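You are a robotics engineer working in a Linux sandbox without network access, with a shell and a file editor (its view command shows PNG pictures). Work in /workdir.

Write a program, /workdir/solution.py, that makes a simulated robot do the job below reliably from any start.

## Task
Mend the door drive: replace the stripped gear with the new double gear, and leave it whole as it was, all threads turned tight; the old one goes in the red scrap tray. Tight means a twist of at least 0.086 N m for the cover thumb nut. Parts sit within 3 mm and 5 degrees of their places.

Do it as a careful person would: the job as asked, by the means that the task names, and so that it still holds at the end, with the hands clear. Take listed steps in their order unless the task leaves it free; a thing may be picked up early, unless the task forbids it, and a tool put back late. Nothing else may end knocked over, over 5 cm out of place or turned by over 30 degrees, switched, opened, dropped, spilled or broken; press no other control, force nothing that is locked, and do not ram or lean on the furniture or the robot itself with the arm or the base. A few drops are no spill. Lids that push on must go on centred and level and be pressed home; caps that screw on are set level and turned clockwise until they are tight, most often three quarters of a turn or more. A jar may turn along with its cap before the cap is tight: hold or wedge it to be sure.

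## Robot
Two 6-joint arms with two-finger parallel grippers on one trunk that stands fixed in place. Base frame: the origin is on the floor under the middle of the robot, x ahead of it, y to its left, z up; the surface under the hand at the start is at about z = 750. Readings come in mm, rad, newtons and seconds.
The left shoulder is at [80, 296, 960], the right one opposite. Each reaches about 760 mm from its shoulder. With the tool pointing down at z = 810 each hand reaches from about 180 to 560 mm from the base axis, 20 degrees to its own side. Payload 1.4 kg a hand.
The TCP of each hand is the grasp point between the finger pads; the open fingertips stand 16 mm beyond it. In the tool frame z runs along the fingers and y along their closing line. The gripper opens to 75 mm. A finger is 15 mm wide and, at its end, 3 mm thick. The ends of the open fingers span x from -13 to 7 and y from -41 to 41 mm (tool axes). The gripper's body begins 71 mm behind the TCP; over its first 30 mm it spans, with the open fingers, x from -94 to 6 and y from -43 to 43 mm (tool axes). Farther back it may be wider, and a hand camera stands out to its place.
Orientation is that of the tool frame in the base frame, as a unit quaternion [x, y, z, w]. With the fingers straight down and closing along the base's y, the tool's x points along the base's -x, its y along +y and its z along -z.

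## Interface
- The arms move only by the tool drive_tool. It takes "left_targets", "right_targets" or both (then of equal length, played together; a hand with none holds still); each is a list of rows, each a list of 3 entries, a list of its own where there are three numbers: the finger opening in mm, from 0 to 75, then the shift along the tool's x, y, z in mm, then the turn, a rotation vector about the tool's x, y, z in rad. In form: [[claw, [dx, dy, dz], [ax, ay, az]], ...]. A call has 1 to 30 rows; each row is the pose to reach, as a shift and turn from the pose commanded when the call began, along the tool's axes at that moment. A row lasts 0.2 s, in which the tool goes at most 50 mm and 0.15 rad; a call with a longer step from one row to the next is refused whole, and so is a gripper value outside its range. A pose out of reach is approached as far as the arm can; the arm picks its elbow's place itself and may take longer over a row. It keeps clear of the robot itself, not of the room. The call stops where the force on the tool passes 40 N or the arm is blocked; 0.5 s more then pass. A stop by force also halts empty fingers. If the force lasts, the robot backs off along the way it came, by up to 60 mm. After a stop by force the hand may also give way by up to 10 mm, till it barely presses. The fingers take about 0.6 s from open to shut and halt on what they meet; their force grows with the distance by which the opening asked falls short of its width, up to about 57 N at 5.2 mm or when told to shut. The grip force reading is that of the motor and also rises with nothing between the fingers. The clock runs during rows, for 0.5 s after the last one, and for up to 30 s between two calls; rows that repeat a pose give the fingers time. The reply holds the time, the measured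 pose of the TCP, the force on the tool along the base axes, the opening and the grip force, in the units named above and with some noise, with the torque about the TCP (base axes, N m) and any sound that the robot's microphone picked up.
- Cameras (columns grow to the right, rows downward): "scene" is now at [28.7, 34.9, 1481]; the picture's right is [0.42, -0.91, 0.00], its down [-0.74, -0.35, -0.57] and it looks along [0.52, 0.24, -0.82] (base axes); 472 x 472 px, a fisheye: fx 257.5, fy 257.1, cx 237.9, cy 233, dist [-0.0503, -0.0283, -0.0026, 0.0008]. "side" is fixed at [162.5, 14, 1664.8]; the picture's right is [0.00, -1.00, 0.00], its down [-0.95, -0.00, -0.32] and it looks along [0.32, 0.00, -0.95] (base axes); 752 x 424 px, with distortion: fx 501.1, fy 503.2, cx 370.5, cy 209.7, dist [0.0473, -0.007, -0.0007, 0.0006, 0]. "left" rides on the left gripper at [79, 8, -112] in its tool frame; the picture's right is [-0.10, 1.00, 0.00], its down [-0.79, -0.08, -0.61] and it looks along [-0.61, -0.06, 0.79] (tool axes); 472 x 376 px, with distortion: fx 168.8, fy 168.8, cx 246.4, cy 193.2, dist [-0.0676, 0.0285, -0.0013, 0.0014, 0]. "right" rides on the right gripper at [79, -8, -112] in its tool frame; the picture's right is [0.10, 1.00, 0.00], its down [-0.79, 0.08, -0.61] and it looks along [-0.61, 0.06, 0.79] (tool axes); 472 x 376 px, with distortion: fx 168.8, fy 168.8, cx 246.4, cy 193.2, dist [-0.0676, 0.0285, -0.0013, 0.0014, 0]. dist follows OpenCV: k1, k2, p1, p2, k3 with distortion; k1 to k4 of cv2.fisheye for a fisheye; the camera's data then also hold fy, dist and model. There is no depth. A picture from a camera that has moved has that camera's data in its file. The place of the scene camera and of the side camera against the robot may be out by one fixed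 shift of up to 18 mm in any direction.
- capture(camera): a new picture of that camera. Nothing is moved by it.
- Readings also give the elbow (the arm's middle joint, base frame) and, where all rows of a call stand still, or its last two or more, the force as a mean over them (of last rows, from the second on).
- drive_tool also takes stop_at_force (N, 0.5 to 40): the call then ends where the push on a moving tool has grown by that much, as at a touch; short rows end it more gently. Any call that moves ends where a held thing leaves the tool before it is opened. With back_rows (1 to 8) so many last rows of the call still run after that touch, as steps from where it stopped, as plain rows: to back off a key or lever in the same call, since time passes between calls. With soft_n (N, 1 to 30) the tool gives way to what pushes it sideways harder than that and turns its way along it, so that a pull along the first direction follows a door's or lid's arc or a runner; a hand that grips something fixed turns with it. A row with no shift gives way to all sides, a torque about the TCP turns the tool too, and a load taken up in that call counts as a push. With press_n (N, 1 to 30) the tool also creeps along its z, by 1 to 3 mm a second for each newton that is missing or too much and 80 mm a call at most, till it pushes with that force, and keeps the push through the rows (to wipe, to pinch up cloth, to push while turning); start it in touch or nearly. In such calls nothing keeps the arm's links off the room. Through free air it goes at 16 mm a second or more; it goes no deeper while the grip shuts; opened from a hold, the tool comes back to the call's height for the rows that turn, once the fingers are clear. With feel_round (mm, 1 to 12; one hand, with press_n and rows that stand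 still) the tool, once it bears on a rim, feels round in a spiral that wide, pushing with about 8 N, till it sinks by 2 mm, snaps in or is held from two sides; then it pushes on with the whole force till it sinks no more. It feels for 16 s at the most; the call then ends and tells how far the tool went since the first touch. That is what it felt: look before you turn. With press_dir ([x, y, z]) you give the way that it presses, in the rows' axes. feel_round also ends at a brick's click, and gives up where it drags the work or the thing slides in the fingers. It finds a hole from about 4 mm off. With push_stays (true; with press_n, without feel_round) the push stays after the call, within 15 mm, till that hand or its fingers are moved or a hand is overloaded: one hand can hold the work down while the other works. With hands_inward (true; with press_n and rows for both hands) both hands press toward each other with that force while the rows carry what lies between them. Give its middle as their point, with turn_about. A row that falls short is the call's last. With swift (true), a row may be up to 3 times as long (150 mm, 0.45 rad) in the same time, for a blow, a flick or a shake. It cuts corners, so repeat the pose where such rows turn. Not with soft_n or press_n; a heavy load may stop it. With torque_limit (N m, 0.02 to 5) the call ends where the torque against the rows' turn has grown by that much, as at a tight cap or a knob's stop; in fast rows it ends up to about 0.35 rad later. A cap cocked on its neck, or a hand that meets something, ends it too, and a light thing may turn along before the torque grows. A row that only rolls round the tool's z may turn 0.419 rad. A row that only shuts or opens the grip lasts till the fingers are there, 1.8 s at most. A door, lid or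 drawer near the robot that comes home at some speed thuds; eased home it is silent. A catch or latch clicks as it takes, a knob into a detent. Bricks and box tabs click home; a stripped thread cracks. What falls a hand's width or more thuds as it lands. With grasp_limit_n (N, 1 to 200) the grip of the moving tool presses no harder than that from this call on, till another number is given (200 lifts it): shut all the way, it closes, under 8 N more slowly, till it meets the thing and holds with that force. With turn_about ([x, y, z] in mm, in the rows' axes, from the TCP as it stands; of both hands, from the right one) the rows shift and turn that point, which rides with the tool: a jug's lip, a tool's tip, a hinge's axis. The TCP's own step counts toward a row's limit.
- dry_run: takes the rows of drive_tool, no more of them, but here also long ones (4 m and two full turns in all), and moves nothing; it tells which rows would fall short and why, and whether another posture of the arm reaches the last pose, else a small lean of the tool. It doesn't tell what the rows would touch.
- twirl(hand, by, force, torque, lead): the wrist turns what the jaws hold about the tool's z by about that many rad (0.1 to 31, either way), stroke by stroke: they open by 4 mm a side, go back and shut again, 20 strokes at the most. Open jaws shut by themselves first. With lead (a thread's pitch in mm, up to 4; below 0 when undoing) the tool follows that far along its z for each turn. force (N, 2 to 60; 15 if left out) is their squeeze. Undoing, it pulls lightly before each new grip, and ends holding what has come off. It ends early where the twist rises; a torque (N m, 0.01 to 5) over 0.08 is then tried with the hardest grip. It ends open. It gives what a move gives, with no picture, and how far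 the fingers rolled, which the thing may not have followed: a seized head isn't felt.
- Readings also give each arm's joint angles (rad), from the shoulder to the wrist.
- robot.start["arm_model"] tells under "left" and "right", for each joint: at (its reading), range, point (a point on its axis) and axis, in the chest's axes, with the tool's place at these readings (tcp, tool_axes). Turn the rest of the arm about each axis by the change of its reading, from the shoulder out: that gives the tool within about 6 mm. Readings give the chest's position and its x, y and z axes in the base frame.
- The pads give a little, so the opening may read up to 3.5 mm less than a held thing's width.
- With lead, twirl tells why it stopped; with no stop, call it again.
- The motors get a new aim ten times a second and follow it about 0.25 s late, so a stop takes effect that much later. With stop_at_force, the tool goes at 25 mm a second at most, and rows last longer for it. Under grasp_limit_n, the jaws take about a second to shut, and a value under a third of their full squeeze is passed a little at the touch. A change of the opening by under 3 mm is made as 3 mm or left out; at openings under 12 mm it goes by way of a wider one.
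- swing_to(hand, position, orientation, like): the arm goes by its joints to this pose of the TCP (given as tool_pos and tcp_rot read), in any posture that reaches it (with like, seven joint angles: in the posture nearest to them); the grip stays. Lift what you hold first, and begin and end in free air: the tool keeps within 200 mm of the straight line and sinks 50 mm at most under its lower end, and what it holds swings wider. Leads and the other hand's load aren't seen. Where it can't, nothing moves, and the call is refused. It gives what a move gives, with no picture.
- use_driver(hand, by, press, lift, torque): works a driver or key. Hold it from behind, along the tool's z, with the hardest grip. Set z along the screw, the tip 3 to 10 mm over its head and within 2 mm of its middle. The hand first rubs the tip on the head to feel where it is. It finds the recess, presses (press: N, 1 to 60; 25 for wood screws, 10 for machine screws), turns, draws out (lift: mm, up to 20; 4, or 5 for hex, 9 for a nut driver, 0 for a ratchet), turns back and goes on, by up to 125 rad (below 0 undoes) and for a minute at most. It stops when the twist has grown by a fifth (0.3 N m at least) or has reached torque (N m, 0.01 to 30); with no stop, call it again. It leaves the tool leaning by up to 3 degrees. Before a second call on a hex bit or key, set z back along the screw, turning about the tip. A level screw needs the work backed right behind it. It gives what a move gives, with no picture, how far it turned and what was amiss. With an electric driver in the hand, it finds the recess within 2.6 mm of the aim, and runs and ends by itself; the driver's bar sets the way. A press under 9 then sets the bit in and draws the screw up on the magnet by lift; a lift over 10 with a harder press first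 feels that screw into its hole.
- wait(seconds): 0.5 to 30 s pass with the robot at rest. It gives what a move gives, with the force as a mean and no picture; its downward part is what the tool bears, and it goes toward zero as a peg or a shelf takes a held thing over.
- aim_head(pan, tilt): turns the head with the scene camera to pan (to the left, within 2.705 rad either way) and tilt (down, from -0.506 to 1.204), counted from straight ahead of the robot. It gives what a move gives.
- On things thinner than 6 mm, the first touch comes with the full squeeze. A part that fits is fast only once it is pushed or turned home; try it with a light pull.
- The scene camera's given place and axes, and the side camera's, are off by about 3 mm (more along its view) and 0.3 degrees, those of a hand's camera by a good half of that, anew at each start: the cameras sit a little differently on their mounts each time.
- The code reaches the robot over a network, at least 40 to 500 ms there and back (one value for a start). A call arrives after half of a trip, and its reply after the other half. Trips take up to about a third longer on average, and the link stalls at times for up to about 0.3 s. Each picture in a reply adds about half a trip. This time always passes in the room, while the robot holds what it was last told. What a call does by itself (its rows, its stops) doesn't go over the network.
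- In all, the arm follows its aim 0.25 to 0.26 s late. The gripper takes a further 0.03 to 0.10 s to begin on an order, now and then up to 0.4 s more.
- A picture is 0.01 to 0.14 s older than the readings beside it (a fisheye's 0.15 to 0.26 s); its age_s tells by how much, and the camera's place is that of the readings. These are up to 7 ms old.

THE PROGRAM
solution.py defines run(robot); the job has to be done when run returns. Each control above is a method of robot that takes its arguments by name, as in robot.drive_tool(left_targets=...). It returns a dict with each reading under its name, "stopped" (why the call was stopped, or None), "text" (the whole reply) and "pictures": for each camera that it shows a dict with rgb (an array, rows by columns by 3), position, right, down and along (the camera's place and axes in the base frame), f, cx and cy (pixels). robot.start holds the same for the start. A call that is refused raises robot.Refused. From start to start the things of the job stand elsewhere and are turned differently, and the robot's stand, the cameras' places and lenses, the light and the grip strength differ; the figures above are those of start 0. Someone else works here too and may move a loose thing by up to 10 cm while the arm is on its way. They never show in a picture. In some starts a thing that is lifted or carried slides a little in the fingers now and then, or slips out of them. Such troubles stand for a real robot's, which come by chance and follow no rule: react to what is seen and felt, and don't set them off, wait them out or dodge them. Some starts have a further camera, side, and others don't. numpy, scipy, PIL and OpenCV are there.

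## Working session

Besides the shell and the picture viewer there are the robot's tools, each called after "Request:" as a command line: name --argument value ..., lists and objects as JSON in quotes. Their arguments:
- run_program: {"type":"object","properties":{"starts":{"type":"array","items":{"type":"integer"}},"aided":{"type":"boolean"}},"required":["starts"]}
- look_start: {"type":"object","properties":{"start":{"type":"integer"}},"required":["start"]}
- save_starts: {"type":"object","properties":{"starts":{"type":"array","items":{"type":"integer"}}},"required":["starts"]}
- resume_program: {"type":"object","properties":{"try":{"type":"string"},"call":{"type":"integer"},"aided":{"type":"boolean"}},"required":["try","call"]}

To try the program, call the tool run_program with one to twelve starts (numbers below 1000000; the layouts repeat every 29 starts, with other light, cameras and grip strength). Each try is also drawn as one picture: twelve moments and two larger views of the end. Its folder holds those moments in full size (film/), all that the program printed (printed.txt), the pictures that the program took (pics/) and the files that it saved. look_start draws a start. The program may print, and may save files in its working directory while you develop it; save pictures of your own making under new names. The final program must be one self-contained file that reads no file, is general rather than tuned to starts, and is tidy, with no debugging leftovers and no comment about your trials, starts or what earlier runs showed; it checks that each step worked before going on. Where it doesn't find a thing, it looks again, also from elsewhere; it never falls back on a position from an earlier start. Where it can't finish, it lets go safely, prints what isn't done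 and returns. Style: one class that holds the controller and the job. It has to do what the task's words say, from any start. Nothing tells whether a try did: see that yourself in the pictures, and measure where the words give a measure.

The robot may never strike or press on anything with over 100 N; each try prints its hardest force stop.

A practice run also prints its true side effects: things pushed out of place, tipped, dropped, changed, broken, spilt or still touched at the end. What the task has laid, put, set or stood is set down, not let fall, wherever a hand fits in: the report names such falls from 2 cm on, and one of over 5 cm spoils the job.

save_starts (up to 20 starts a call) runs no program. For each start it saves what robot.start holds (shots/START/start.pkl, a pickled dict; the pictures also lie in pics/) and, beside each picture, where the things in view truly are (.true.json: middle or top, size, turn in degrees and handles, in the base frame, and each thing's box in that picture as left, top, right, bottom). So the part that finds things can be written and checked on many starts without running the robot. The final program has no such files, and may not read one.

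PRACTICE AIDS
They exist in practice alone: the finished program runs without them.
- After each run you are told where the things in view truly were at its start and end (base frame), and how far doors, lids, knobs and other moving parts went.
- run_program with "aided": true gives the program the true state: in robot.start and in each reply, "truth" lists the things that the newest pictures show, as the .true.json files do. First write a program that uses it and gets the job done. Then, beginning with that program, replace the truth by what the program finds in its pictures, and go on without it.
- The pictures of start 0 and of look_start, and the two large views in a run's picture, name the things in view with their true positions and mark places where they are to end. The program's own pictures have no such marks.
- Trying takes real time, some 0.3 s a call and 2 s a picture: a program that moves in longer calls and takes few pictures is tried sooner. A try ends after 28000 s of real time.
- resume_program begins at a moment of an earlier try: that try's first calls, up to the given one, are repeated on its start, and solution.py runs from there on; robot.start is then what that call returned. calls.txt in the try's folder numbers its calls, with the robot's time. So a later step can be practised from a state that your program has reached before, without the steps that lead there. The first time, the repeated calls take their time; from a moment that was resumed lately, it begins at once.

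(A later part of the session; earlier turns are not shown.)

```bash
cd /workdir; wc -l dev/job.py; sed -n 1,420p dev/job.py
```

```text
1194 dev/job.py
"""Mends the door drive: nut, cover and gears off, the new double gear in, all back on, the old gear into the tray.

The arms are soft and their readings are off by degrees, so every hand picture is fitted to the outlines of
the board and the drive. That gives the hand's true pose. All poses are in the board's frame: the origin is on
its top, x runs along it and y away from the robot. Lengths are in mm, angles in rad.
"""
from types import SimpleNamespace

import cv2
import numpy as np
from scipy.spatial.transform import Rotation

UP = np.array([0.0, 0.0, 1.0])
BOARD_TOP = 758.0
JOINTS = [0, 1, 3, 4, 5, 6]
JOINT_FRICTION = np.array([0.005, 0.015, 0.010, 0.008, 0.005, 0.006])
BEND_RANGE = np.array([1.0, 0.7, 0.7, 0.7, 0.7, 2.5])
LEANS = np.radians([12, 19, 26, 33, 40])
STUD_TOP = 76.0
THREAD_PITCH = 0.8
TWIST = 0.1
# Where parts are laid aside if there is room, from the drive's middle.
NUT_PLACE, GEAR_PLACE, COVER_PLACE, HAND_OVER_PLACE = (-140, -10), (-135, 50), (10, -105), (-125, -90)


def block(x, y, low, high):
    return np.array([[i * x, j * y, z] for i in (-1, 1) for j in (-1, 1) for z in (low, high)], float)


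def drum(radius, low, high):
    return np.array([[radius * np.cos(a), radius * np.sin(a), z]
                     for a in np.arange(24) * np.pi / 12 for z in (low, high)])


# A thing's shape is a list of convex solids. A part also has: its seat on the drive, its height when it rests
# on the tip of its shaft, where on it the fingers go, how wide it is there, the opening and the squeeze for it.
DOUBLE_GEAR = dict(shape=[drum(18.8, 0, 5), drum(7.5, 5, 12), drum(6, 12, 25)], colour="plain", radius=19,
                   seat=(-25, 0, 36), perch=62.0, grip=20, width=11.7, claw=32, squeeze=57)
THINGS = {
    "board": dict(shape=[block(300, 128, -0.01, 0)], colour="green"),
    "drive": dict(shape=[block(85.8, 42, 0, 8.7), block(68, 27, 8, 32), block(63.5, 22.5, 32, 35.3)], colour="plain"),
    "works": dict(shape=[drum(8, 36, 48) - [51, 0, 0], drum(2, 36, 62) - [25, 0, 0], drum(3, 36, 77),
                         drum(8, 36, 48) + [24, 0, 0], block(10, 10, 8, 32) - [45, 33, 0]], seat=(0, 0, 0)),
    "tray": dict(shape=[block(48, 43, 0, 18)], colour="red"),
    "cover": dict(shape=[block(68, 27, 0, 33.5)], colour="blue",
                  seat=(0, 0, 33), perch=44.5, grip=19, width=54, claw=75, squeeze=20),
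    "nut": dict(shape=[drum(8.8, 0, 13)], colour="plain", radius=9,
                seat=(0, 0, 67), perch=STUD_TOP, grip=10, width=16.7, claw=38, squeeze=30),
    "output gear": dict(shape=[drum(16.8, 0, 5), drum(6, 5, 18)], colour="plain", radius=17,
                        seat=(0, 0, 43), perch=STUD_TOP, grip=14, width=12, claw=32, squeeze=57),
    "old gear": DOUBLE_GEAR,
    "new gear": DOUBLE_GEAR,
}


class Trouble(Exception):
    """A step can't be done."""


class Dropped(Trouble):
    """A part has left the fingers."""


# ---------------------------------------------------------------- geometry

def turn(vector):
    return cv2.Rodrigues(np.asarray(vector, float))[0]


def turn_of(matrix):
    return Rotation.from_matrix(matrix).as_rotvec()


def spin(yaw):
    return turn([0, 0, yaw])


def yaw_of(matrix):
    return np.arctan2(matrix[1, 0], matrix[0, 0])


def wrap(angle, period=2 * np.pi):
    return (angle + period / 2) % period - period / 2


def hand_axes(heading, lean):
    """Tool axes with the camera looking along `heading` and the fingers leaning that way."""
    return spin(heading) @ turn([0, -lean, 0]) @ np.diag([-1.0, 1.0, -1.0])


def heading_of(tool):
    return np.arctan2(-tool[0, 1], tool[1, 1])


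def make_thing(name):
    thing = SimpleNamespace(name=name, p=None, R=np.eye(3), radius=None, mounted=False, rise=0.0)
    vars(thing).update(THINGS[name])
    return thing


def placed(thing):
    return [solid @ thing.R.T + thing.p for solid in thing.shape]


def lattice(xs, ys, zs):
    return np.stack(np.meshgrid(xs, ys, zs), -1).reshape(-1, 3).astype(float)


def finger_points(opening, side):
    """Points on one finger, in the tool's frame."""
    z = np.array([17, 5, -8, -20, -44, -68])
    back, thick = np.interp(-z, [-17, 68], [-13, -70]), np.interp(-z, [-17, 20, 68], [4, 16, 30])
    return np.concatenate([lattice([b, b / 2, 8], side * (opening / 2 + np.array([0, t])), [h])
                           for h, b, t in zip(z, back, thick)])


def hand_points(opening):
    """Points on the fingers, the gripper's body and its camera, in the tool's frame."""
    return np.concatenate([finger_points(opening, -1), finger_points(opening, 1),
                           lattice(np.linspace(-94, 20, 6), np.linspace(-44, 44, 5), [-71]),
                           lattice([55, 79, 103], [-30, 0, 30], [-90, -125])])


def gap(points, thing):
    """How far the points stay from the boxes round a thing's solids."""
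    local = (points - thing.p) @ thing.R
    return min(np.linalg.norm(np.maximum(0, np.maximum(s.min(0) - local, local - s.max(0))), axis=-1).min()
               for s in thing.shape)


# ---------------------------------------------------------------- kinematics

def forward(arm, q):
    """Tool position, tool axes and Jacobian at the joint angles q."""
    R, t, points, axes = np.eye(3), np.zeros(3), [], []
    for point, axis, angle in zip(arm.points, arm.axes, q - arm.zero):
        points.append(R @ point + t)
        axes.append(R @ axis)
        Q = turn(axis * angle)
        t, R = t + R @ (point - Q @ point), R @ Q
    p = R @ arm.tcp + t
    return p, R @ arm.tool, np.hstack([np.cross(axes, p - np.array(points)), axes]).T


def inverse(arm, p, R, q, limits=(-9, 9)):
    """Joint angles near q that give the pose, and by how much they miss it. At a limit the tool's lean gives."""
    weight = np.array([1, 1, 1, 80, 80, 80.0])
    q = np.clip(q, *limits)
    for _ in range(30):
        at, axes, J = forward(arm, q)
        miss, J = np.r_[p - at, turn_of(R @ axes.T)] * weight, J * weight[:, None]
        free = np.ones(6, bool)
        for _ in range(3):
            step = np.linalg.solve((J * free).T @ (J * free) + 2 * np.eye(6), (J * free).T @ miss)
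            free &= ~((q <= limits[0]) & (step < 0) | (q >= limits[1]) & (step > 0))
        if np.abs(step).max() < 1e-5:
            break
        q = np.clip(q + step * min(1, 0.3 / np.abs(step).max()), *limits)
    return q, np.abs(miss).max()


def likeness(postures, others):
    return np.exp(-0.5 * (((postures[..., None, :] - others) / BEND_RANGE) ** 2).sum(-1))


def bend(arm, q):
    """How far the true joint angles lie from the readings q, by the pictures so far."""
    return (arm.bend_mean + likeness(q, arm.postures) @ arm.bend_weights
            + arm.bend_rest * np.exp(-0.5 * (((q - arm.bend_at) / BEND_RANGE / 0.25) ** 2).sum()))


def learn_bend(arm, offset, lasting):
    """Take in an offset seen at the present posture; one that isn't lasting counts until the next one."""
    if lasting:
        arm.postures, arm.offsets = np.vstack([arm.postures, arm.q]), np.vstack([arm.offsets, offset])
        arm.bend_mean = arm.offsets.mean(0)
        arm.bend_weights = np.linalg.solve(likeness(arm.postures, arm.postures) + 0.02 * np.eye(len(arm.postures)),
                                           arm.offsets - arm.bend_mean)
    arm.bend_at = arm.q
    arm.bend_rest = arm.bend_rest + offset - bend(arm, arm.q)


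def true_pose(arm, q):
    return forward(arm, q + bend(arm, q))[:2]


def solve(arm, p, R, q, margin=0.0):
    """Joint readings near q at which the tool truly has the pose, and by how much they miss it."""
    for _ in range(2):
        offset = bend(arm, q)
        q, miss = inverse(arm, p, R, q + offset, arm.limits + offset + [[margin], [-margin]])
        q = q - offset
    return q, miss


def radial(arm, p):
    """The heading that points from the arm's shoulder to p."""
    return np.arctan2(*(p - arm.points[0])[1::-1])


def posture(arm, p, R, margin=0.0):
    """As `solve`, for a pose anywhere."""
    q = inverse(arm, p, hand_axes(radial(arm, p), LEANS[1]), arm.zero, arm.limits)[0]
    return solve(arm, p, R, q, margin)


def reaches(arm, p, R):
    return posture(arm, p, R, 0.04)[1] < 0.3


# ---------------------------------------------------------------- pictures

def balanced(rgb):
    """The picture with its colour cast taken out, by the board's green."""
    r, g, b = np.moveaxis(cv2.blur(rgb, (5, 5))[::2, ::2] + 1, -1, 0)
    board = (g > 1.2 * r) & (g < 1.8 * r) & (g > 1.08 * b) & (g > 80) & (g < 235)
    if board.sum() < 200:
        return rgb
    return rgb * np.float32([np.median((g / r)[board]) / 1.5, 1, np.median((g / b)[board]) / 1.25]).clip(0.9, 1.1)


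def make_view(picture):
    """A picture with its camera and, for each colour, a map of where it is and one whose edges are sharp."""
    rgb = balanced(picture["rgb"].astype(np.float32))
    soft = cv2.GaussianBlur(rgb, (0, 0), 0.8) + 6
    log, (r, g, b) = np.log(soft), np.moveaxis(soft, -1, 0)
    gr, gb = log[..., 1] - log[..., 0], log[..., 1] - log[..., 2]
    green = (np.minimum(g - r, 2.2 * (g - b)) / np.minimum(g, 120) / 0.16 - 0.6).clip(0, 1)
    light = np.minimum((g / cv2.dilate(g, np.ones((9, 9))) - 0.45) / 0.3, (0.75 - gr) / 0.15).clip(0, 1)
    blue = np.minimum((gr - gb - 0.25) / 0.2, (0.02 - gb) / 0.1).clip(0, 1)
    red = np.minimum((-gr - 0.35) / 0.2, (0.55 - gb) / 0.2).clip(0, 1)
    axes = np.array([picture["right"], picture["down"], picture["along"]]).T
    return SimpleNamespace(
        rgb=rgb, log=log, green=(green * light, rgb[..., 1] / 2), plain=(1 - green, rgb @ np.float32([0.62, -1, 0.38])),
        blue=(blue, rgb[..., 2] - rgb[..., 1]), red=(red, rgb[..., 0] - rgb[..., 1]), free=np.ones(g.shape, np.uint8),
        p=np.array(picture["position"], float), R=Rotation.from_matrix(axes).as_matrix(),
        f=np.array([picture["f"], picture.get("fy", picture["f"])]), c=np.array([picture["cx"], picture["cy"]]),
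        dist=np.array(picture.get("dist", np.zeros(5)), float), fisheye=picture.get("model") == "fisheye")


def project(view, points):
    X, k = (np.asarray(points, float) - view.p) @ view.R, view.dist
    if view.fisheye:
        r = np.hypot(X[..., 0], X[..., 1]) + 1e-9
        a = np.arctan2(r, X[..., 2])
        gain = a * (1 + k[0] * a ** 2 + k[1] * a ** 4 + k[2] * a ** 6 + k[3] * a ** 8) / r
        u, unseen = X[..., :2] * gain[..., None], a > 1.1
    else:
        z = np.maximum(X[..., 2], 1e-3)
        x, y = X[..., 0] / z, X[..., 1] / z
        r2 = x * x + y * y
        gain = 1 + r2 * (k[0] + r2 * (k[1] + r2 * k[4]))
        u = np.stack([x * gain + 2 * k[2] * x * y + k[3] * (r2 + 2 * x * x),
                      y * gain + k[2] * (r2 + 2 * y * y) + 2 * k[3] * x * y], -1)
        unseen = r2 > 4
    return np.where(unseen[..., None], 20.0, u) * view.f + view.c


def sample(image, pixels):
    grid = pixels.reshape(len(pixels), -1, 2).astype(np.float32)
    values = cv2.remap(image, grid[..., 0], grid[..., 1], cv2.INTER_CUBIC, borderMode=cv2.BORDER_REPLICATE)
    return values.reshape(pixels.shape[:-1] + image.shape[2:])


def in_sight(view, pixels):
    h, w = view.free.shape
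    i = np.clip(pixels.round().astype(int), 0, [w - 1, h - 1])
    return (pixels > 3).all(-1) & (pixels < [w - 4, h - 4]).all(-1) & (view.free[i[..., 1], i[..., 0]] > 0)


def mask_out(view, points):
    pixels = project(view, points)
    pixels = pixels[np.abs(pixels).max(1) < 2000]
    if len(pixels) > 2:
        cv2.fillConvexPoly(view.free, cv2.convexHull(pixels.round().astype(np.int32)), 0)


def plan(view, colour, xs, ys, z):
    """A colour's map as if seen from straight above at height z: the points, the map and what is in sight."""
    points = lattice(xs, ys, [z]).reshape(len(ys), len(xs), 3)
    pixels = project(view, points)
    seen = in_sight(view, pixels)
    return points, sample(getattr(view, colour)[0], pixels).clip(0, 1) * seen, seen


def shadow(eye, points):
    """Where the points appear on the plane z = 0, as seen from `eye`."""
    return eye[:2] + (points[..., :2] - eye[:2]) * eye[2] / np.maximum(eye[2] - points[..., 2:], 1)


def hull(eye, solid):
    """The corners of a convex solid that make up its outline, anticlockwise."""
    return solid[cv2.convexHull(shadow(eye, solid).astype(np.float32), returnPoints=False)[:, 0]]


def clearance(eye, points, solid):
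    """How far outside the solid's outline the points appear."""
    corners = shadow(eye, hull(eye, solid))
    sides = np.roll(corners, -1, 0) - corners
    normals = sides[:, ::-1] * [1, -1] / (np.linalg.norm(sides, axis=1, keepdims=True) + 1e-9)
    return (shadow(eye, points) @ normals.T - (corners * normals).sum(1)).max(-1)


def outline(view, thing, others, step):
    """Points and tangents along a thing's outline, where it is in sight and no other thing is in line with it."""
    solids, parts = placed(thing), []
    rivals = [(solid, 1) for solid in solids] + [(solid, 3) for other in others for solid in placed(other)]
    for solid in solids:
        corners = hull(view.p, solid)
        corners = np.vstack([corners, corners[:1]])
        run = np.r_[0, np.cumsum(np.linalg.norm(np.diff(shadow(view.p, corners), axis=0), axis=1))]
        at = np.arange(step / 2, run[-1], step)
        a, b = (np.column_stack([np.interp(at + s, run, column) for column in corners.T]) for s in (-0.2, 0.2))
        keep = in_sight(view, project(view, a))
        for rival, margin in rivals:
            if rival is not solid:
                keep &= clearance(view.p, a, rival) > margin
        parts.append(np.stack([(a + b) / 2, b - a], 1)[keep])
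    return np.concatenate(parts)


def edge_frames(view, edges):
    u = project(view, edges[:, 0])
    t = project(view, edges[:, 0] + edges[:, 1]) - u
    t /= np.linalg.norm(t, axis=1, keepdims=True) + 1e-9
    return u, t, t[:, ::-1] * [-1, 1]


def find_edges(view, edges, colour, reach):
    """Where the colour falls off across the model's edges: their points, and the pixels and normals found."""
    if not len(edges):
        return np.zeros((0, 3)), np.zeros((0, 2)), np.zeros((0, 2))
    inside, sharp = getattr(view, colour)
    u, t, n = edge_frames(view, edges)
    s = np.arange(-reach - 1.5, reach + 1.51, 0.5)
    profiles = [sample(image, u[:, None] + s[:, None] * n[:, None]) for image in (inside, sharp)]
    fall, drop = (profile[:, :-6] - profile[:, 6:] for profile in profiles)
    fall, s = fall * (drop > 3), s[3:-3]
    best = np.argmax(fall * (1 - 0.3 * np.abs(s) / reach), 1)
    e, s = u + s[best, None] * n, np.arange(-2.5, 2.51, 0.5)
    for _ in range(3):
        line = e[:, None] + s[:, None] * n[:, None]
        profile = sum(sample(sharp, line + k * t[:, None]) for k in (-1, 0, 1)) / 3
        slope = np.maximum(-np.diff(profile), 0) ** 2 + 1e-9
        e = e + (slope @ (s[1:] - 0.25) / slope.sum(1))[:, None] * n
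    found = (fall[np.arange(len(u)), best] > 0.45) & (profile[:, :2].mean(1) - profile[:, -2:].mean(1) > 5)
    found &= in_sight(view, e)
    return edges[found, 0], e[found], n[found]


def fit(residual, x, steps, stiffness, scale):
    """Robust Gauss-Newton fit from x, drawn towards zero; gives the solution and its residuals."""
    stiffness = np.diag(stiffness)
    for _ in range(4):
        r = residual(x)
        J = np.array([(residual(x + d) - r) / d.sum() for d in np.diag(steps)]).T
        w = 1 / (1 + (r / scale) ** 2)
        x = x - np.linalg.solve(J.T @ (J * w[:, None]) + stiffness, J.T @ (w * r) + stiffness @ x)
    return x, residual(x)


def fit_thing(view, thing, others, free_height=False):
    """Shift and turn a thing until its outline lies on the picture's edges; gives the share of it that does."""
    p, R, x = thing.p, thing.R, np.zeros(4)
    stiffness = [1e-3, 1e-3, 1e-3 if free_height else 1e6, 1e9 if thing.radius else 1]
    for reach, scale in ((8, 3), (4, 1.5), (2, 0.8), (2, 0.8)):
        edges = outline(view, thing, others, 1.5 if thing.radius else 4)
        if thing.colour == "plain":
            edges = edges[clearance(view.p, edges[:, 0], THINGS["board"]["shape"][0]) < -3]
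        points, e, n = find_edges(view, edges, thing.colour, reach)
        if len(points) < 8:
            return 0
        local = (points - thing.p) @ thing.R

        def residual(x):
            thing.p, thing.R = p + x[:3], spin(x[3]) @ R
            return ((project(view, local @ thing.R.T + thing.p) - e) * n).sum(1)

        x, r = fit(residual, x, [1e-2, 1e-2, 1e-2, 1e-4], stiffness, scale)
    spread = np.linalg.eigvalsh(n.T @ n)[0]
    return (np.abs(r) < 1.5).sum() / len(edges) if spread > 1.5 else 0


def round_guesses(view, thing, others):
    """Places on the board where a patch of a round thing's size and colour lies."""
    step = 2.0
    points, plain, seen = plan(view, "plain", np.arange(-330, 331, step), np.arange(-160, 161, step), 4)
    seen &= clearance(view.p, points, THINGS["board"]["shape"][0]) < -3
    for solid in (solid for other in others for solid in placed(other)):
        seen &= clearance(view.p, points, solid) > 2
    reach = np.arange(-40, 41, step)
    away = np.hypot(*np.meshgrid(reach, reach))
    zones = away < 0.8 * thing.radius, (away > thing.radius + 4) & (away < thing.radius + 12)

    def mean(image, zone):
        count = cv2.filter2D(seen.astype(float), -1, zone.astype(float))
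        return cv2.filter2D(image * seen.astype(float), -1, zone.astype(float)) / np.maximum(count, 0.4 * zone.sum())

    score = mean(plain, zones[0]) + mean(1 - plain, zones[1]) - 1
    light = sample(view.log, project(view, points))
    red, green, blue = (mean(light[..., i] - light[seen & (plain < 0.1), i].mean(), zones[0]) for i in range(3))
    tan = red - blue > 0.55
    score *= {"old gear": tan, "output gear": ~tan & (green < -0.4), "new gear": ~tan & (green > -0.4),
              "nut": ~tan}[thing.name]
    score *= (np.abs(points[..., :2]) < [296, 124]).all(-1)
    for _ in range(3):
        best = np.unravel_index(score.argmax(), score.shape)
        if score[best] < 0.4:
            break
        yield points[best] * [1, 1, 0], thing.R
        score[np.linalg.norm(points - points[best], axis=-1) < 2 * thing.radius] = 0


def box_guesses(view, thing, base):
    """The place and turn of the largest patch of a thing's colour over the board."""
    z = base + 0.7 * thing.shape[0][:, 2].max()
    points, colour, _ = plan(view, thing.colour, np.arange(-310, 311, 2), np.arange(-140, 131, 2), z)
    patches = cv2.morphologyEx((colour > 0.5).astype(np.uint8), cv2.MORPH_OPEN, np.ones((5, 5), np.uint8))
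    count, labels, stats, _ = cv2.connectedComponentsWithStats(patches)
    for label in 1 + np.argsort(-stats[1:, cv2.CC_STAT_AREA])[:2]:
```

```bash
cd /workdir; sed -n 420,800p dev/job.py
```

```text
    for label in 1 + np.argsort(-stats[1:, cv2.CC_STAT_AREA])[:2]:
        (x, y), (a, b), angle = cv2.minAreaRect(points[labels == label, :2].astype(np.float32))
        yaw = wrap(np.radians(angle) + (a < b) * np.pi / 2, np.pi)
        for turned in (yaw, wrap(yaw + np.pi / 2, np.pi)):
            yield np.array([x, y, base]), spin(turned)


def find_board(view):
    """The place and turn of the light green oblong ahead of the robot, and the share of it that is seen."""
    step, best = 6.0, (-1, None, None)
    points, green, _ = plan(view, "green", np.arange(-100, 1100, step), np.arange(-700, 700, step), 0)
    light = sample(view.log[..., 0] + view.log[..., 1], project(view, points))
    if (green > 0.8).sum() < 500:
        return best
    green = green * ((light - np.median(light[green > 0.8]) + 1.3) / 0.6).clip(0, 1)
    grid = np.stack(np.meshgrid(*[np.arange(-360, 361, step)] * 2), -1)
    for yaw in np.radians(np.arange(-180, 0, 1.5)):
        outside = (np.abs(grid @ spin(yaw)[:2, :2]) - [300, 128]).max(-1)
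        kernel = np.select([outside < 0, outside < 40], [1.0, -1.0], 0)
        score = cv2.filter2D(green, -1, kernel, borderType=cv2.BORDER_CONSTANT) / kernel.clip(0).sum()
        if score.max() > best[0]:
            best = score.max(), points[np.unravel_index(score.argmax(), score.shape)], spin(yaw)
    return best


def landmarks(view, things):
    """The outlines of the board and of the drive, each with the colour inside it."""
    for name, step in (("board", 8), ("drive", 3.5)):
        others = [thing for thing in things if thing.name not in (name, "board")]
        thing = next(thing for thing in things if thing.name == name)
        yield thing, outline(view, thing, others, step)


def aim_roughly(view, things):
    """Turn the view until the landmarks lie about on their outlines."""
    sides = []
    for thing, edges in landmarks(view, things):
        outward = np.cross(edges[:, 1], UP)
        outward *= np.linalg.norm(edges[:, :1] - view.p, axis=-1) / (np.linalg.norm(outward, axis=1)[:, None] + 1e-9)
        pairs = np.stack([edges[:, 0] - 0.03 * outward, edges[:, 0] + 0.03 * outward], 1)
        sides.append((pairs, cv2.GaussianBlur(getattr(view, thing.colour)[0], (0, 0), 2)))
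    start, best = view.R, (-1, view.R)
    steps = np.arange(-0.18, 0.19, 0.03)
    for vector in lattice(steps, steps, steps[2:-2:2]):
        view.R, score = start @ turn(vector), 0
        for pairs, inside in sides:
            u = project(view, pairs)
            i = u[in_sight(view, u).all(1)].round().astype(int)
            score += (inside[i[:, 0, 1], i[:, 0, 0]] - inside[i[:, 1, 1], i[:, 1, 0]]).sum()
        if score > best[0]:
            best = score, view.R
    view.R = best[1]


def fit_view(view, things, doubt, drive_play):
    """Fit the view's pose, and the drive's on the board, to the landmarks; gives the share of them that agree."""
    drive = next(thing for thing in things if thing.name == "drive")
    p, R, centre, axes, x = view.p, view.R, drive.p, drive.R, np.zeros(9)
    stiffness = np.r_[np.repeat([0.04, 2500], 3) / doubt ** 2, np.array([0.5, 0.5, 5e3]) / drive_play ** 2]
    for reach, scale in ((12, 4), (7, 2), (4, 1), (2, 0.4), (2, 0.3)):
        marks = list(landmarks(view, things))
        found = [find_edges(view, edges, thing.colour, reach) for thing, edges in marks]
        if sum(len(points) for points, _, _ in found) < 25:
            return 0, 0
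        (fixed, _, _), (points, _, _) = found
        e, n = (np.concatenate([part[i] for part in found]) for i in (1, 2))
        local = (points - drive.p) @ drive.R

        def residual(x):
            view.p, view.R = p + x[:3], turn(x[3:6]) @ R
            drive.p, drive.R = centre + [x[6], x[7], 0], spin(x[8]) @ axes
            return ((project(view, np.vstack([fixed, local @ drive.R.T + drive.p])) - e) * n).sum(1)

        x, r = fit(residual, x, [1e-2] * 3 + [1e-4] * 3 + [1e-2, 1e-2, 1e-4], stiffness, scale)
    good = np.abs(r) < 0.7
    sought = [len(edges) for _, edges in marks]
    return good.sum() / sum(sought), good[len(fixed):].sum() / sought[1] if sought[1] > 15 else 1


# ---------------------------------------------------------------- the robot and its job

class Mender:
    def __init__(self, robot):
        self.robot = robot
        self.origin, self.frame = BOARD_TOP * UP, np.eye(3)
        self.things = {name: make_thing(name) for name in THINGS}
        self.board, self.drive, self.tray = (self.things[name] for name in ("board", "drive", "tray"))
        self.cover, self.nut, self.output_gear, self.old_gear, self.new_gear = (
            self.things[name] for name in ("cover", "nut", "output gear", "old gear", "new gear"))
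        self.left, self.right = self.make_arm("left", 1), self.make_arm("right", -1)
        self.take_readings(robot.start)
        for arm in (self.left, self.right):
            arm.aim = arm.q

    def make_arm(self, hand, side):
        start = self.robot.start
        model, camera = start["arm_model"][hand], make_view(start["pictures"][hand])
        chest, origin = np.array(start["chest axes"]).T, start["chest position"] - self.origin
        axes = np.array(model["axis"])[JOINTS] @ chest.T
        tool = Rotation.from_quat(start[hand + "_tcp_rot"]).as_matrix()
        zero, limits = np.array(model["at"])[JOINTS], np.array(model["range"])[JOINTS].T + [[0.04], [-0.04]]
        limits[0, 2] = 0.35
        arm = SimpleNamespace(
            name=hand, zero=zero, limits=limits, points=np.array(model["point"])[JOINTS] @ chest.T + origin,
            axes=axes / np.linalg.norm(axes, axis=1, keepdims=True), tcp=chest @ model["tcp"] + origin,
            tool=Rotation.from_matrix(chest @ np.array(model["tool_axes"]).T).as_matrix(),
            eye=tool.T @ (camera.p - start[hand + "_tool_pos"]), eye_axes=tool.T @ camera.R,
            postures=np.zeros((0, 6)), offsets=np.zeros((0, 6)), bend_weights=np.zeros((0, 6)),
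            bend_mean=np.zeros(6), bend_rest=np.zeros(6), bend_at=zero,
            grasp=np.array([-2, 0, 10.0]), claw=75.0, held=None)
        arm.park = posture(arm, np.array([230, 370 * side, 215.0]), hand_axes(0, LEANS[0]))[0]
        return arm

    def move_frame(self, p, R):
        """From here on, poses are in the frame that lies at (p, R) in the present one."""
        self.origin, self.frame = self.origin + self.frame @ p, self.frame @ R
        for arm in (self.left, self.right):
            arm.points, arm.tcp, arm.axes, arm.tool = (arm.points - p) @ R, (arm.tcp - p) @ R, arm.axes @ R, R.T @ arm.tool

    # ------------------------------------------------------------ where things are

    def known(self, *but):
        return [thing for thing in self.things.values() if thing.p is not None and not any(thing is b for b in but)]

    def seat(self, thing):
        return self.drive.p + self.drive.R @ thing.seat

    def carry_along(self):
        """Keep what is on the drive with the drive, and what is held with the hand."""
        for thing in self.things.values():
            if thing.mounted:
                thing.p, thing.R = self.seat(thing) + thing.rise * UP, self.drive.R
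        for arm in (self.left, self.right):
            if arm.held:
                p, R = self.pose(arm)
                arm.held.p, arm.held.R = p + R @ arm.hold[0], R @ arm.hold[1]

    def room(self, p, R, opening, load=None, but=()):
        """How far a hand at (p, R), with the points of its load, stays from the things and from the leaflet."""
        points = hand_points(opening) if load is None else np.vstack([hand_points(opening), load])
        points = points @ R.T + p
        behind = 0.8 * (140 + 0.7 * points[:, 2] - points[:, 1]).min()
        return min([behind] + [gap(points, thing) for thing in self.known(*but)])

    # ------------------------------------------------------------ moving

    def take_readings(self, reply):
        for arm in (self.left, self.right):
            p = (reply[arm.name + "_tool_pos"] - self.origin) @ self.frame
            R = self.frame.T @ Rotation.from_quat(reply[arm.name + "_tcp_rot"]).as_matrix()
            arm.q = inverse(arm, p, R, np.array(reply[arm.name + "_joint angles"])[JOINTS])[0]
            arm.opening = reply[arm.name + "_opening"]
            arm.twist = -R[:, 2] @ self.frame.T @ reply[arm.name + "_ft_torque"]
        self.carry_along()

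    def pose(self, arm):
        return true_pose(arm, arm.q)

    def send(self, arm, aims, **options):
        """Play joint aims as rows; gives why that was stopped, or None."""
        rows, last = [], arm.aim
        for aim in aims:
            (a, A, _), (b, B, _) = forward(arm, last), forward(arm, aim)
            count = int(max(np.linalg.norm(b - a) / 42, np.linalg.norm(turn_of(B @ A.T)) / 0.146)) + 1
            rows, last = rows + list(np.linspace(last, aim, count + 1)[1:]), aim
        for first in range(0, len(rows), 30):
            p0, R0, _ = forward(arm, arm.aim)
            targets = [[float(arm.claw), (R0.T @ (p - p0)).tolist(), turn_of(R0.T @ R).tolist()]
                       for p, R, _ in (forward(arm, row) for row in rows[first:first + 30])]
            reply = self.robot.drive_tool(**{arm.name + "_targets": targets}, **options)
            self.take_readings(reply)
            arm.aim = arm.q if reply["stopped"] else rows[first:first + 30][-1]
            if arm.held and arm.opening < 0.5 * arm.held.width:
                thing, arm.held, arm.held.p = arm.held, None, None
                raise Dropped(f"the {thing.name} slipped out of the fingers")
            if reply["stopped"]:
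                return reply["stopped"]
        return None

    def follow(self, arm, postures, **options):
        """Take the joints through the postures, each aimed ahead by as much as its friction holds it back."""
        q, lead, aims = arm.q, arm.aim - arm.q, []
        for goal in postures:
            lead = np.clip(lead + (goal - q) * JOINT_FRICTION / 0.001, -JOINT_FRICTION, JOINT_FRICTION)
            q = goal
            aims.append(goal + lead)
        return self.send(arm, aims + aims[-1:], **options)

    def path(self, arm, q, poses):
        postures = []
        for p, R in poses:
            q = solve(arm, p, R, q)[0]
            postures.append(q)
        return postures

    def line(self, arm, q, p, R, step):
        """Postures from q along a straight way to (p, R), slowing towards its end."""
        a, A = true_pose(arm, q)
        swing = turn_of(R @ A.T)
        count = int(1.4 * max(np.linalg.norm(p - a) / step, np.linalg.norm(swing) / 0.1)) + 1
        shares = np.sin(np.linspace(0, np.pi / 2, count + 1)[1:])
        return self.path(arm, q, [(a + s * (p - a), turn(s * swing) @ A) for s in shares])

    def move(self, arm, p, R, step=7.0):
        return self.follow(arm, self.line(arm, arm.q, p, R, step))

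    def rise(self, arm, by):
        p, R = self.pose(arm)
        return self.move(arm, p + by * UP, R, 8.0)

    def travel(self, arm, p, R):
        """Go to a pose by the lowest way that keeps clear of everything."""
        start, axes = self.pose(arm)
        load = None
        if arm.held:
            corners = np.concatenate(arm.held.shape)
            load = lattice(*(np.linspace(a, b, int((b - a) / 20) + 2) for a, b in zip(corners.min(0), corners.max(0))))
            load = load @ arm.hold[1].T + arm.hold[0]
        goal = posture(arm, p, R)[0]
        for height in np.arange(min(start[2], p[2]), 230, 8):
            up = self.line(arm, arm.q, np.r_[start[:2], height], axes, 15) if height > start[2] + 2 else []
            a = up[-1] if up else arm.q
            b = solve(arm, np.r_[p[:2], max(height, p[2])], R, goal)[0]
            count = int(max(np.linalg.norm(p - start) / 25, np.abs(b - a).max() / 0.1)) + 2
            across = [a + (b - a) * s for s in (1 - np.cos(np.linspace(0, np.pi, count + 1))) / 2]
            if all(self.room(*true_pose(arm, q), max(arm.claw, arm.opening), load, [arm.held]) > 14 for q in across):
                break
        down = self.line(arm, b, p, R, 15) if height > p[2] + 2 else []
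        stopped = self.follow(arm, up + across[1:] + down)
        if stopped:
            raise Trouble(f"the {arm.name} arm was stopped on its way: {stopped}")

    def park(self, arm):
        self.travel(arm, *true_pose(arm, arm.park))

    def squeeze(self, arm, force):
        arm.claw = 0
        self.send(arm, [arm.aim] * 3, grasp_limit_n=force)

    def let_go(self, arm, claw):
        arm.held, arm.claw = None, claw
        for _ in range(3):
            self.send(arm, [arm.aim] * 2)
            if arm.opening > claw - 5:
                break

    # ------------------------------------------------------------ looking

    def snap(self, arm):
        """A hand picture, placed where the readings put it, with the gripper masked out."""
        view = make_view(self.robot.capture(camera=arm.name)["pictures"][arm.name])
        p, R = self.pose(arm)
        view.p, view.R = p + R @ arm.eye, R @ arm.eye_axes
        finger = np.array([[-14, -2, 19], [9, -2, 19], [-14, 6, 19], [9, 6, 19], [9, -2, -20], [9, 18, -20],
                           [9, -3, -68], [9, 33, -68], [-70, -3, -68]]) + [0, arm.opening / 2, 0]
        for side in (-1, 1):
            mask_out(view, p + (finger * [1, side, 1]) @ R.T)
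        view.free[int(project(view, p + R @ [6, 0, -60])[1]):] = 0
        return view

    def place_view(self, arm, view):
        """Fit a hand picture to the landmarks, from where the readings put it or else from a wide search."""
        start = view.p, view.R, self.drive.p, self.drive.R
        moved = np.linalg.norm((arm.q - arm.bend_at) * [400, 400, 300, 150, 150, 60])
        tries = [(1 + moved / 30, 0.4, 0.62), (25, 3, 0.45)] if len(arm.postures) else [(25, 8, 0.45)]
        for doubt, play, enough in tries:
            if doubt == 25:
                aim_roughly(view, self.known())
            view.share, view.drive_share = fit_view(view, self.known(), doubt, play)
            if view.share > enough and view.drive_share > 0.3:
                return True
            view.p, view.R, self.drive.p, self.drive.R = start
        return False

    def look(self, arm, in_touch=False):
        """A hand picture that corrects what is known of the hand's pose and the drive's; None if it can't."""
        for _ in range(2):
            view = self.snap(arm)
            if self.place_view(arm, view):
                tool = view.R @ arm.eye_axes.T
                true_q = inverse(arm, view.p - tool @ arm.eye, tool, arm.q + bend(arm, arm.q))[0]
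                learn_bend(arm, true_q - arm.q, not in_touch)
                self.carry_along()
                return view
        return None

    def spot(self, view, thing, anywhere=True):
        """Find a loose thing in a picture, first where it is thought to be."""
        others = self.known(thing, self.board)
        before = thing.p, thing.R
        base = 0 if thing.p is None else thing.p[2]

        def guesses():
            if before[0] is not None:
                yield before
            if anywhere:
                yield from round_guesses(view, thing, others) if thing.radius else box_guesses(view, thing, base)

        for thing.p, thing.R in guesses():
            if fit_thing(view, thing, others if thing.radius else []) > 0.55:
                return True
        thing.p, thing.R = before
        return False

    def head_view(self):
        view = make_view(self.robot.capture(camera="scene")["pictures"]["scene"])
        view.p, view.R = (view.p - self.origin) @ self.frame, self.frame.T @ view.R
        return view

    def find_work(self):
        """With both arms out of the way, find the board, and on it the drive, the tray and the new gear."""
        for arm in (self.right, self.left):
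            self.follow(arm, self.line(arm, arm.q, *true_pose(arm, arm.park), 40))
        for pan, tilt in ((0.1, 1.0), (0.5, 0.9), (-0.4, 0.9)):
            self.robot.aim_head(pan=pan, tilt=tilt)
            view = self.head_view()
            share, p, R = find_board(view)
            if share < 0.4:
                continue
            self.move_frame(p, R)
            view.p, view.R = (view.p - p) @ R, R.T @ view.R
            self.board.p = np.zeros(3)
            for self.cover.p, self.cover.R in box_guesses(view, self.cover, self.cover.seat[2]):
                if fit_thing(view, self.cover, []) > 0.55:
                    self.drive.p, self.drive.R = self.cover.p * [1, 1, 0], self.cover.R
                    for thing in (self.things["works"], self.old_gear, self.output_gear, self.cover, self.nut):
                        thing.mounted = True
                    self.carry_along()
                    self.spot(view, self.tray)
                    self.spot(view, self.new_gear)
                    return
            self.move_frame(-self.frame.T @ (self.origin - BOARD_TOP * UP), self.frame.T)
        raise Trouble("the door drive was not found")

    def overlook(self, arm, place, height=135):
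        """Take a hand picture from well above a place; None if that is out of reach or shows no landmarks."""
        point = np.r_[place[:2], height]
        ahead = radial(arm, point)
        for lean in LEANS:
            R = hand_axes(np.clip(0, ahead - 1.2, ahead + 1.2) if lean < LEANS[2] else ahead, lean)
            if reaches(arm, point - R @ arm.grasp, R):
                self.travel(arm, point - R @ arm.grasp, R)
                return self.look(arm)
        return None

    def search(self, arm, thing):
        """Look for a loose thing with the head camera and then from above all parts of the board."""
        self.park(arm)
        places = [(x, y) for x in (-120, -220, 0, 120) for y in (30, -60)]
        if self.spot(self.head_view(), thing):
            places.insert(0, thing.p)
        for place in places:
            view = self.overlook(arm, place)
            if view and self.spot(view, thing):
                return
        thing.p = None
        raise Trouble(f"the {thing.name} was not found")

    def take_stock(self):
        """See with the head camera whether a loose thing has been moved."""
        view = self.head_view()
        for thing in (self.tray, self.new_gear):
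            if not thing.mounted and thing is not self.left.held:
                before = thing.p, thing.R
                if self.spot(view, thing) and before[0] is not None and np.linalg.norm(thing.p - before[0]) < 15:
                    thing.p, thing.R = before

    # ------------------------------------------------------------ taking and setting down

    def grip_pose(self, arm, thing, R, above=0.0):
        return thing.p + (thing.grip + above) * UP - R @ arm.grasp, R

    def carry_pose(self, arm, p, yaw):
        """The tool's pose that has the held thing upright at p."""
        R = spin(yaw) @ arm.hold[1].T
        return p - R @ arm.hold[0], R

    def choose_grip(self, arm, thing, least_lean=0.0):
        """Tool axes for a grip that is in reach and has room, as upright as may be; None if there is none."""
        ahead = radial(arm, thing.p)
        headings = [yaw_of(thing.R)]
```

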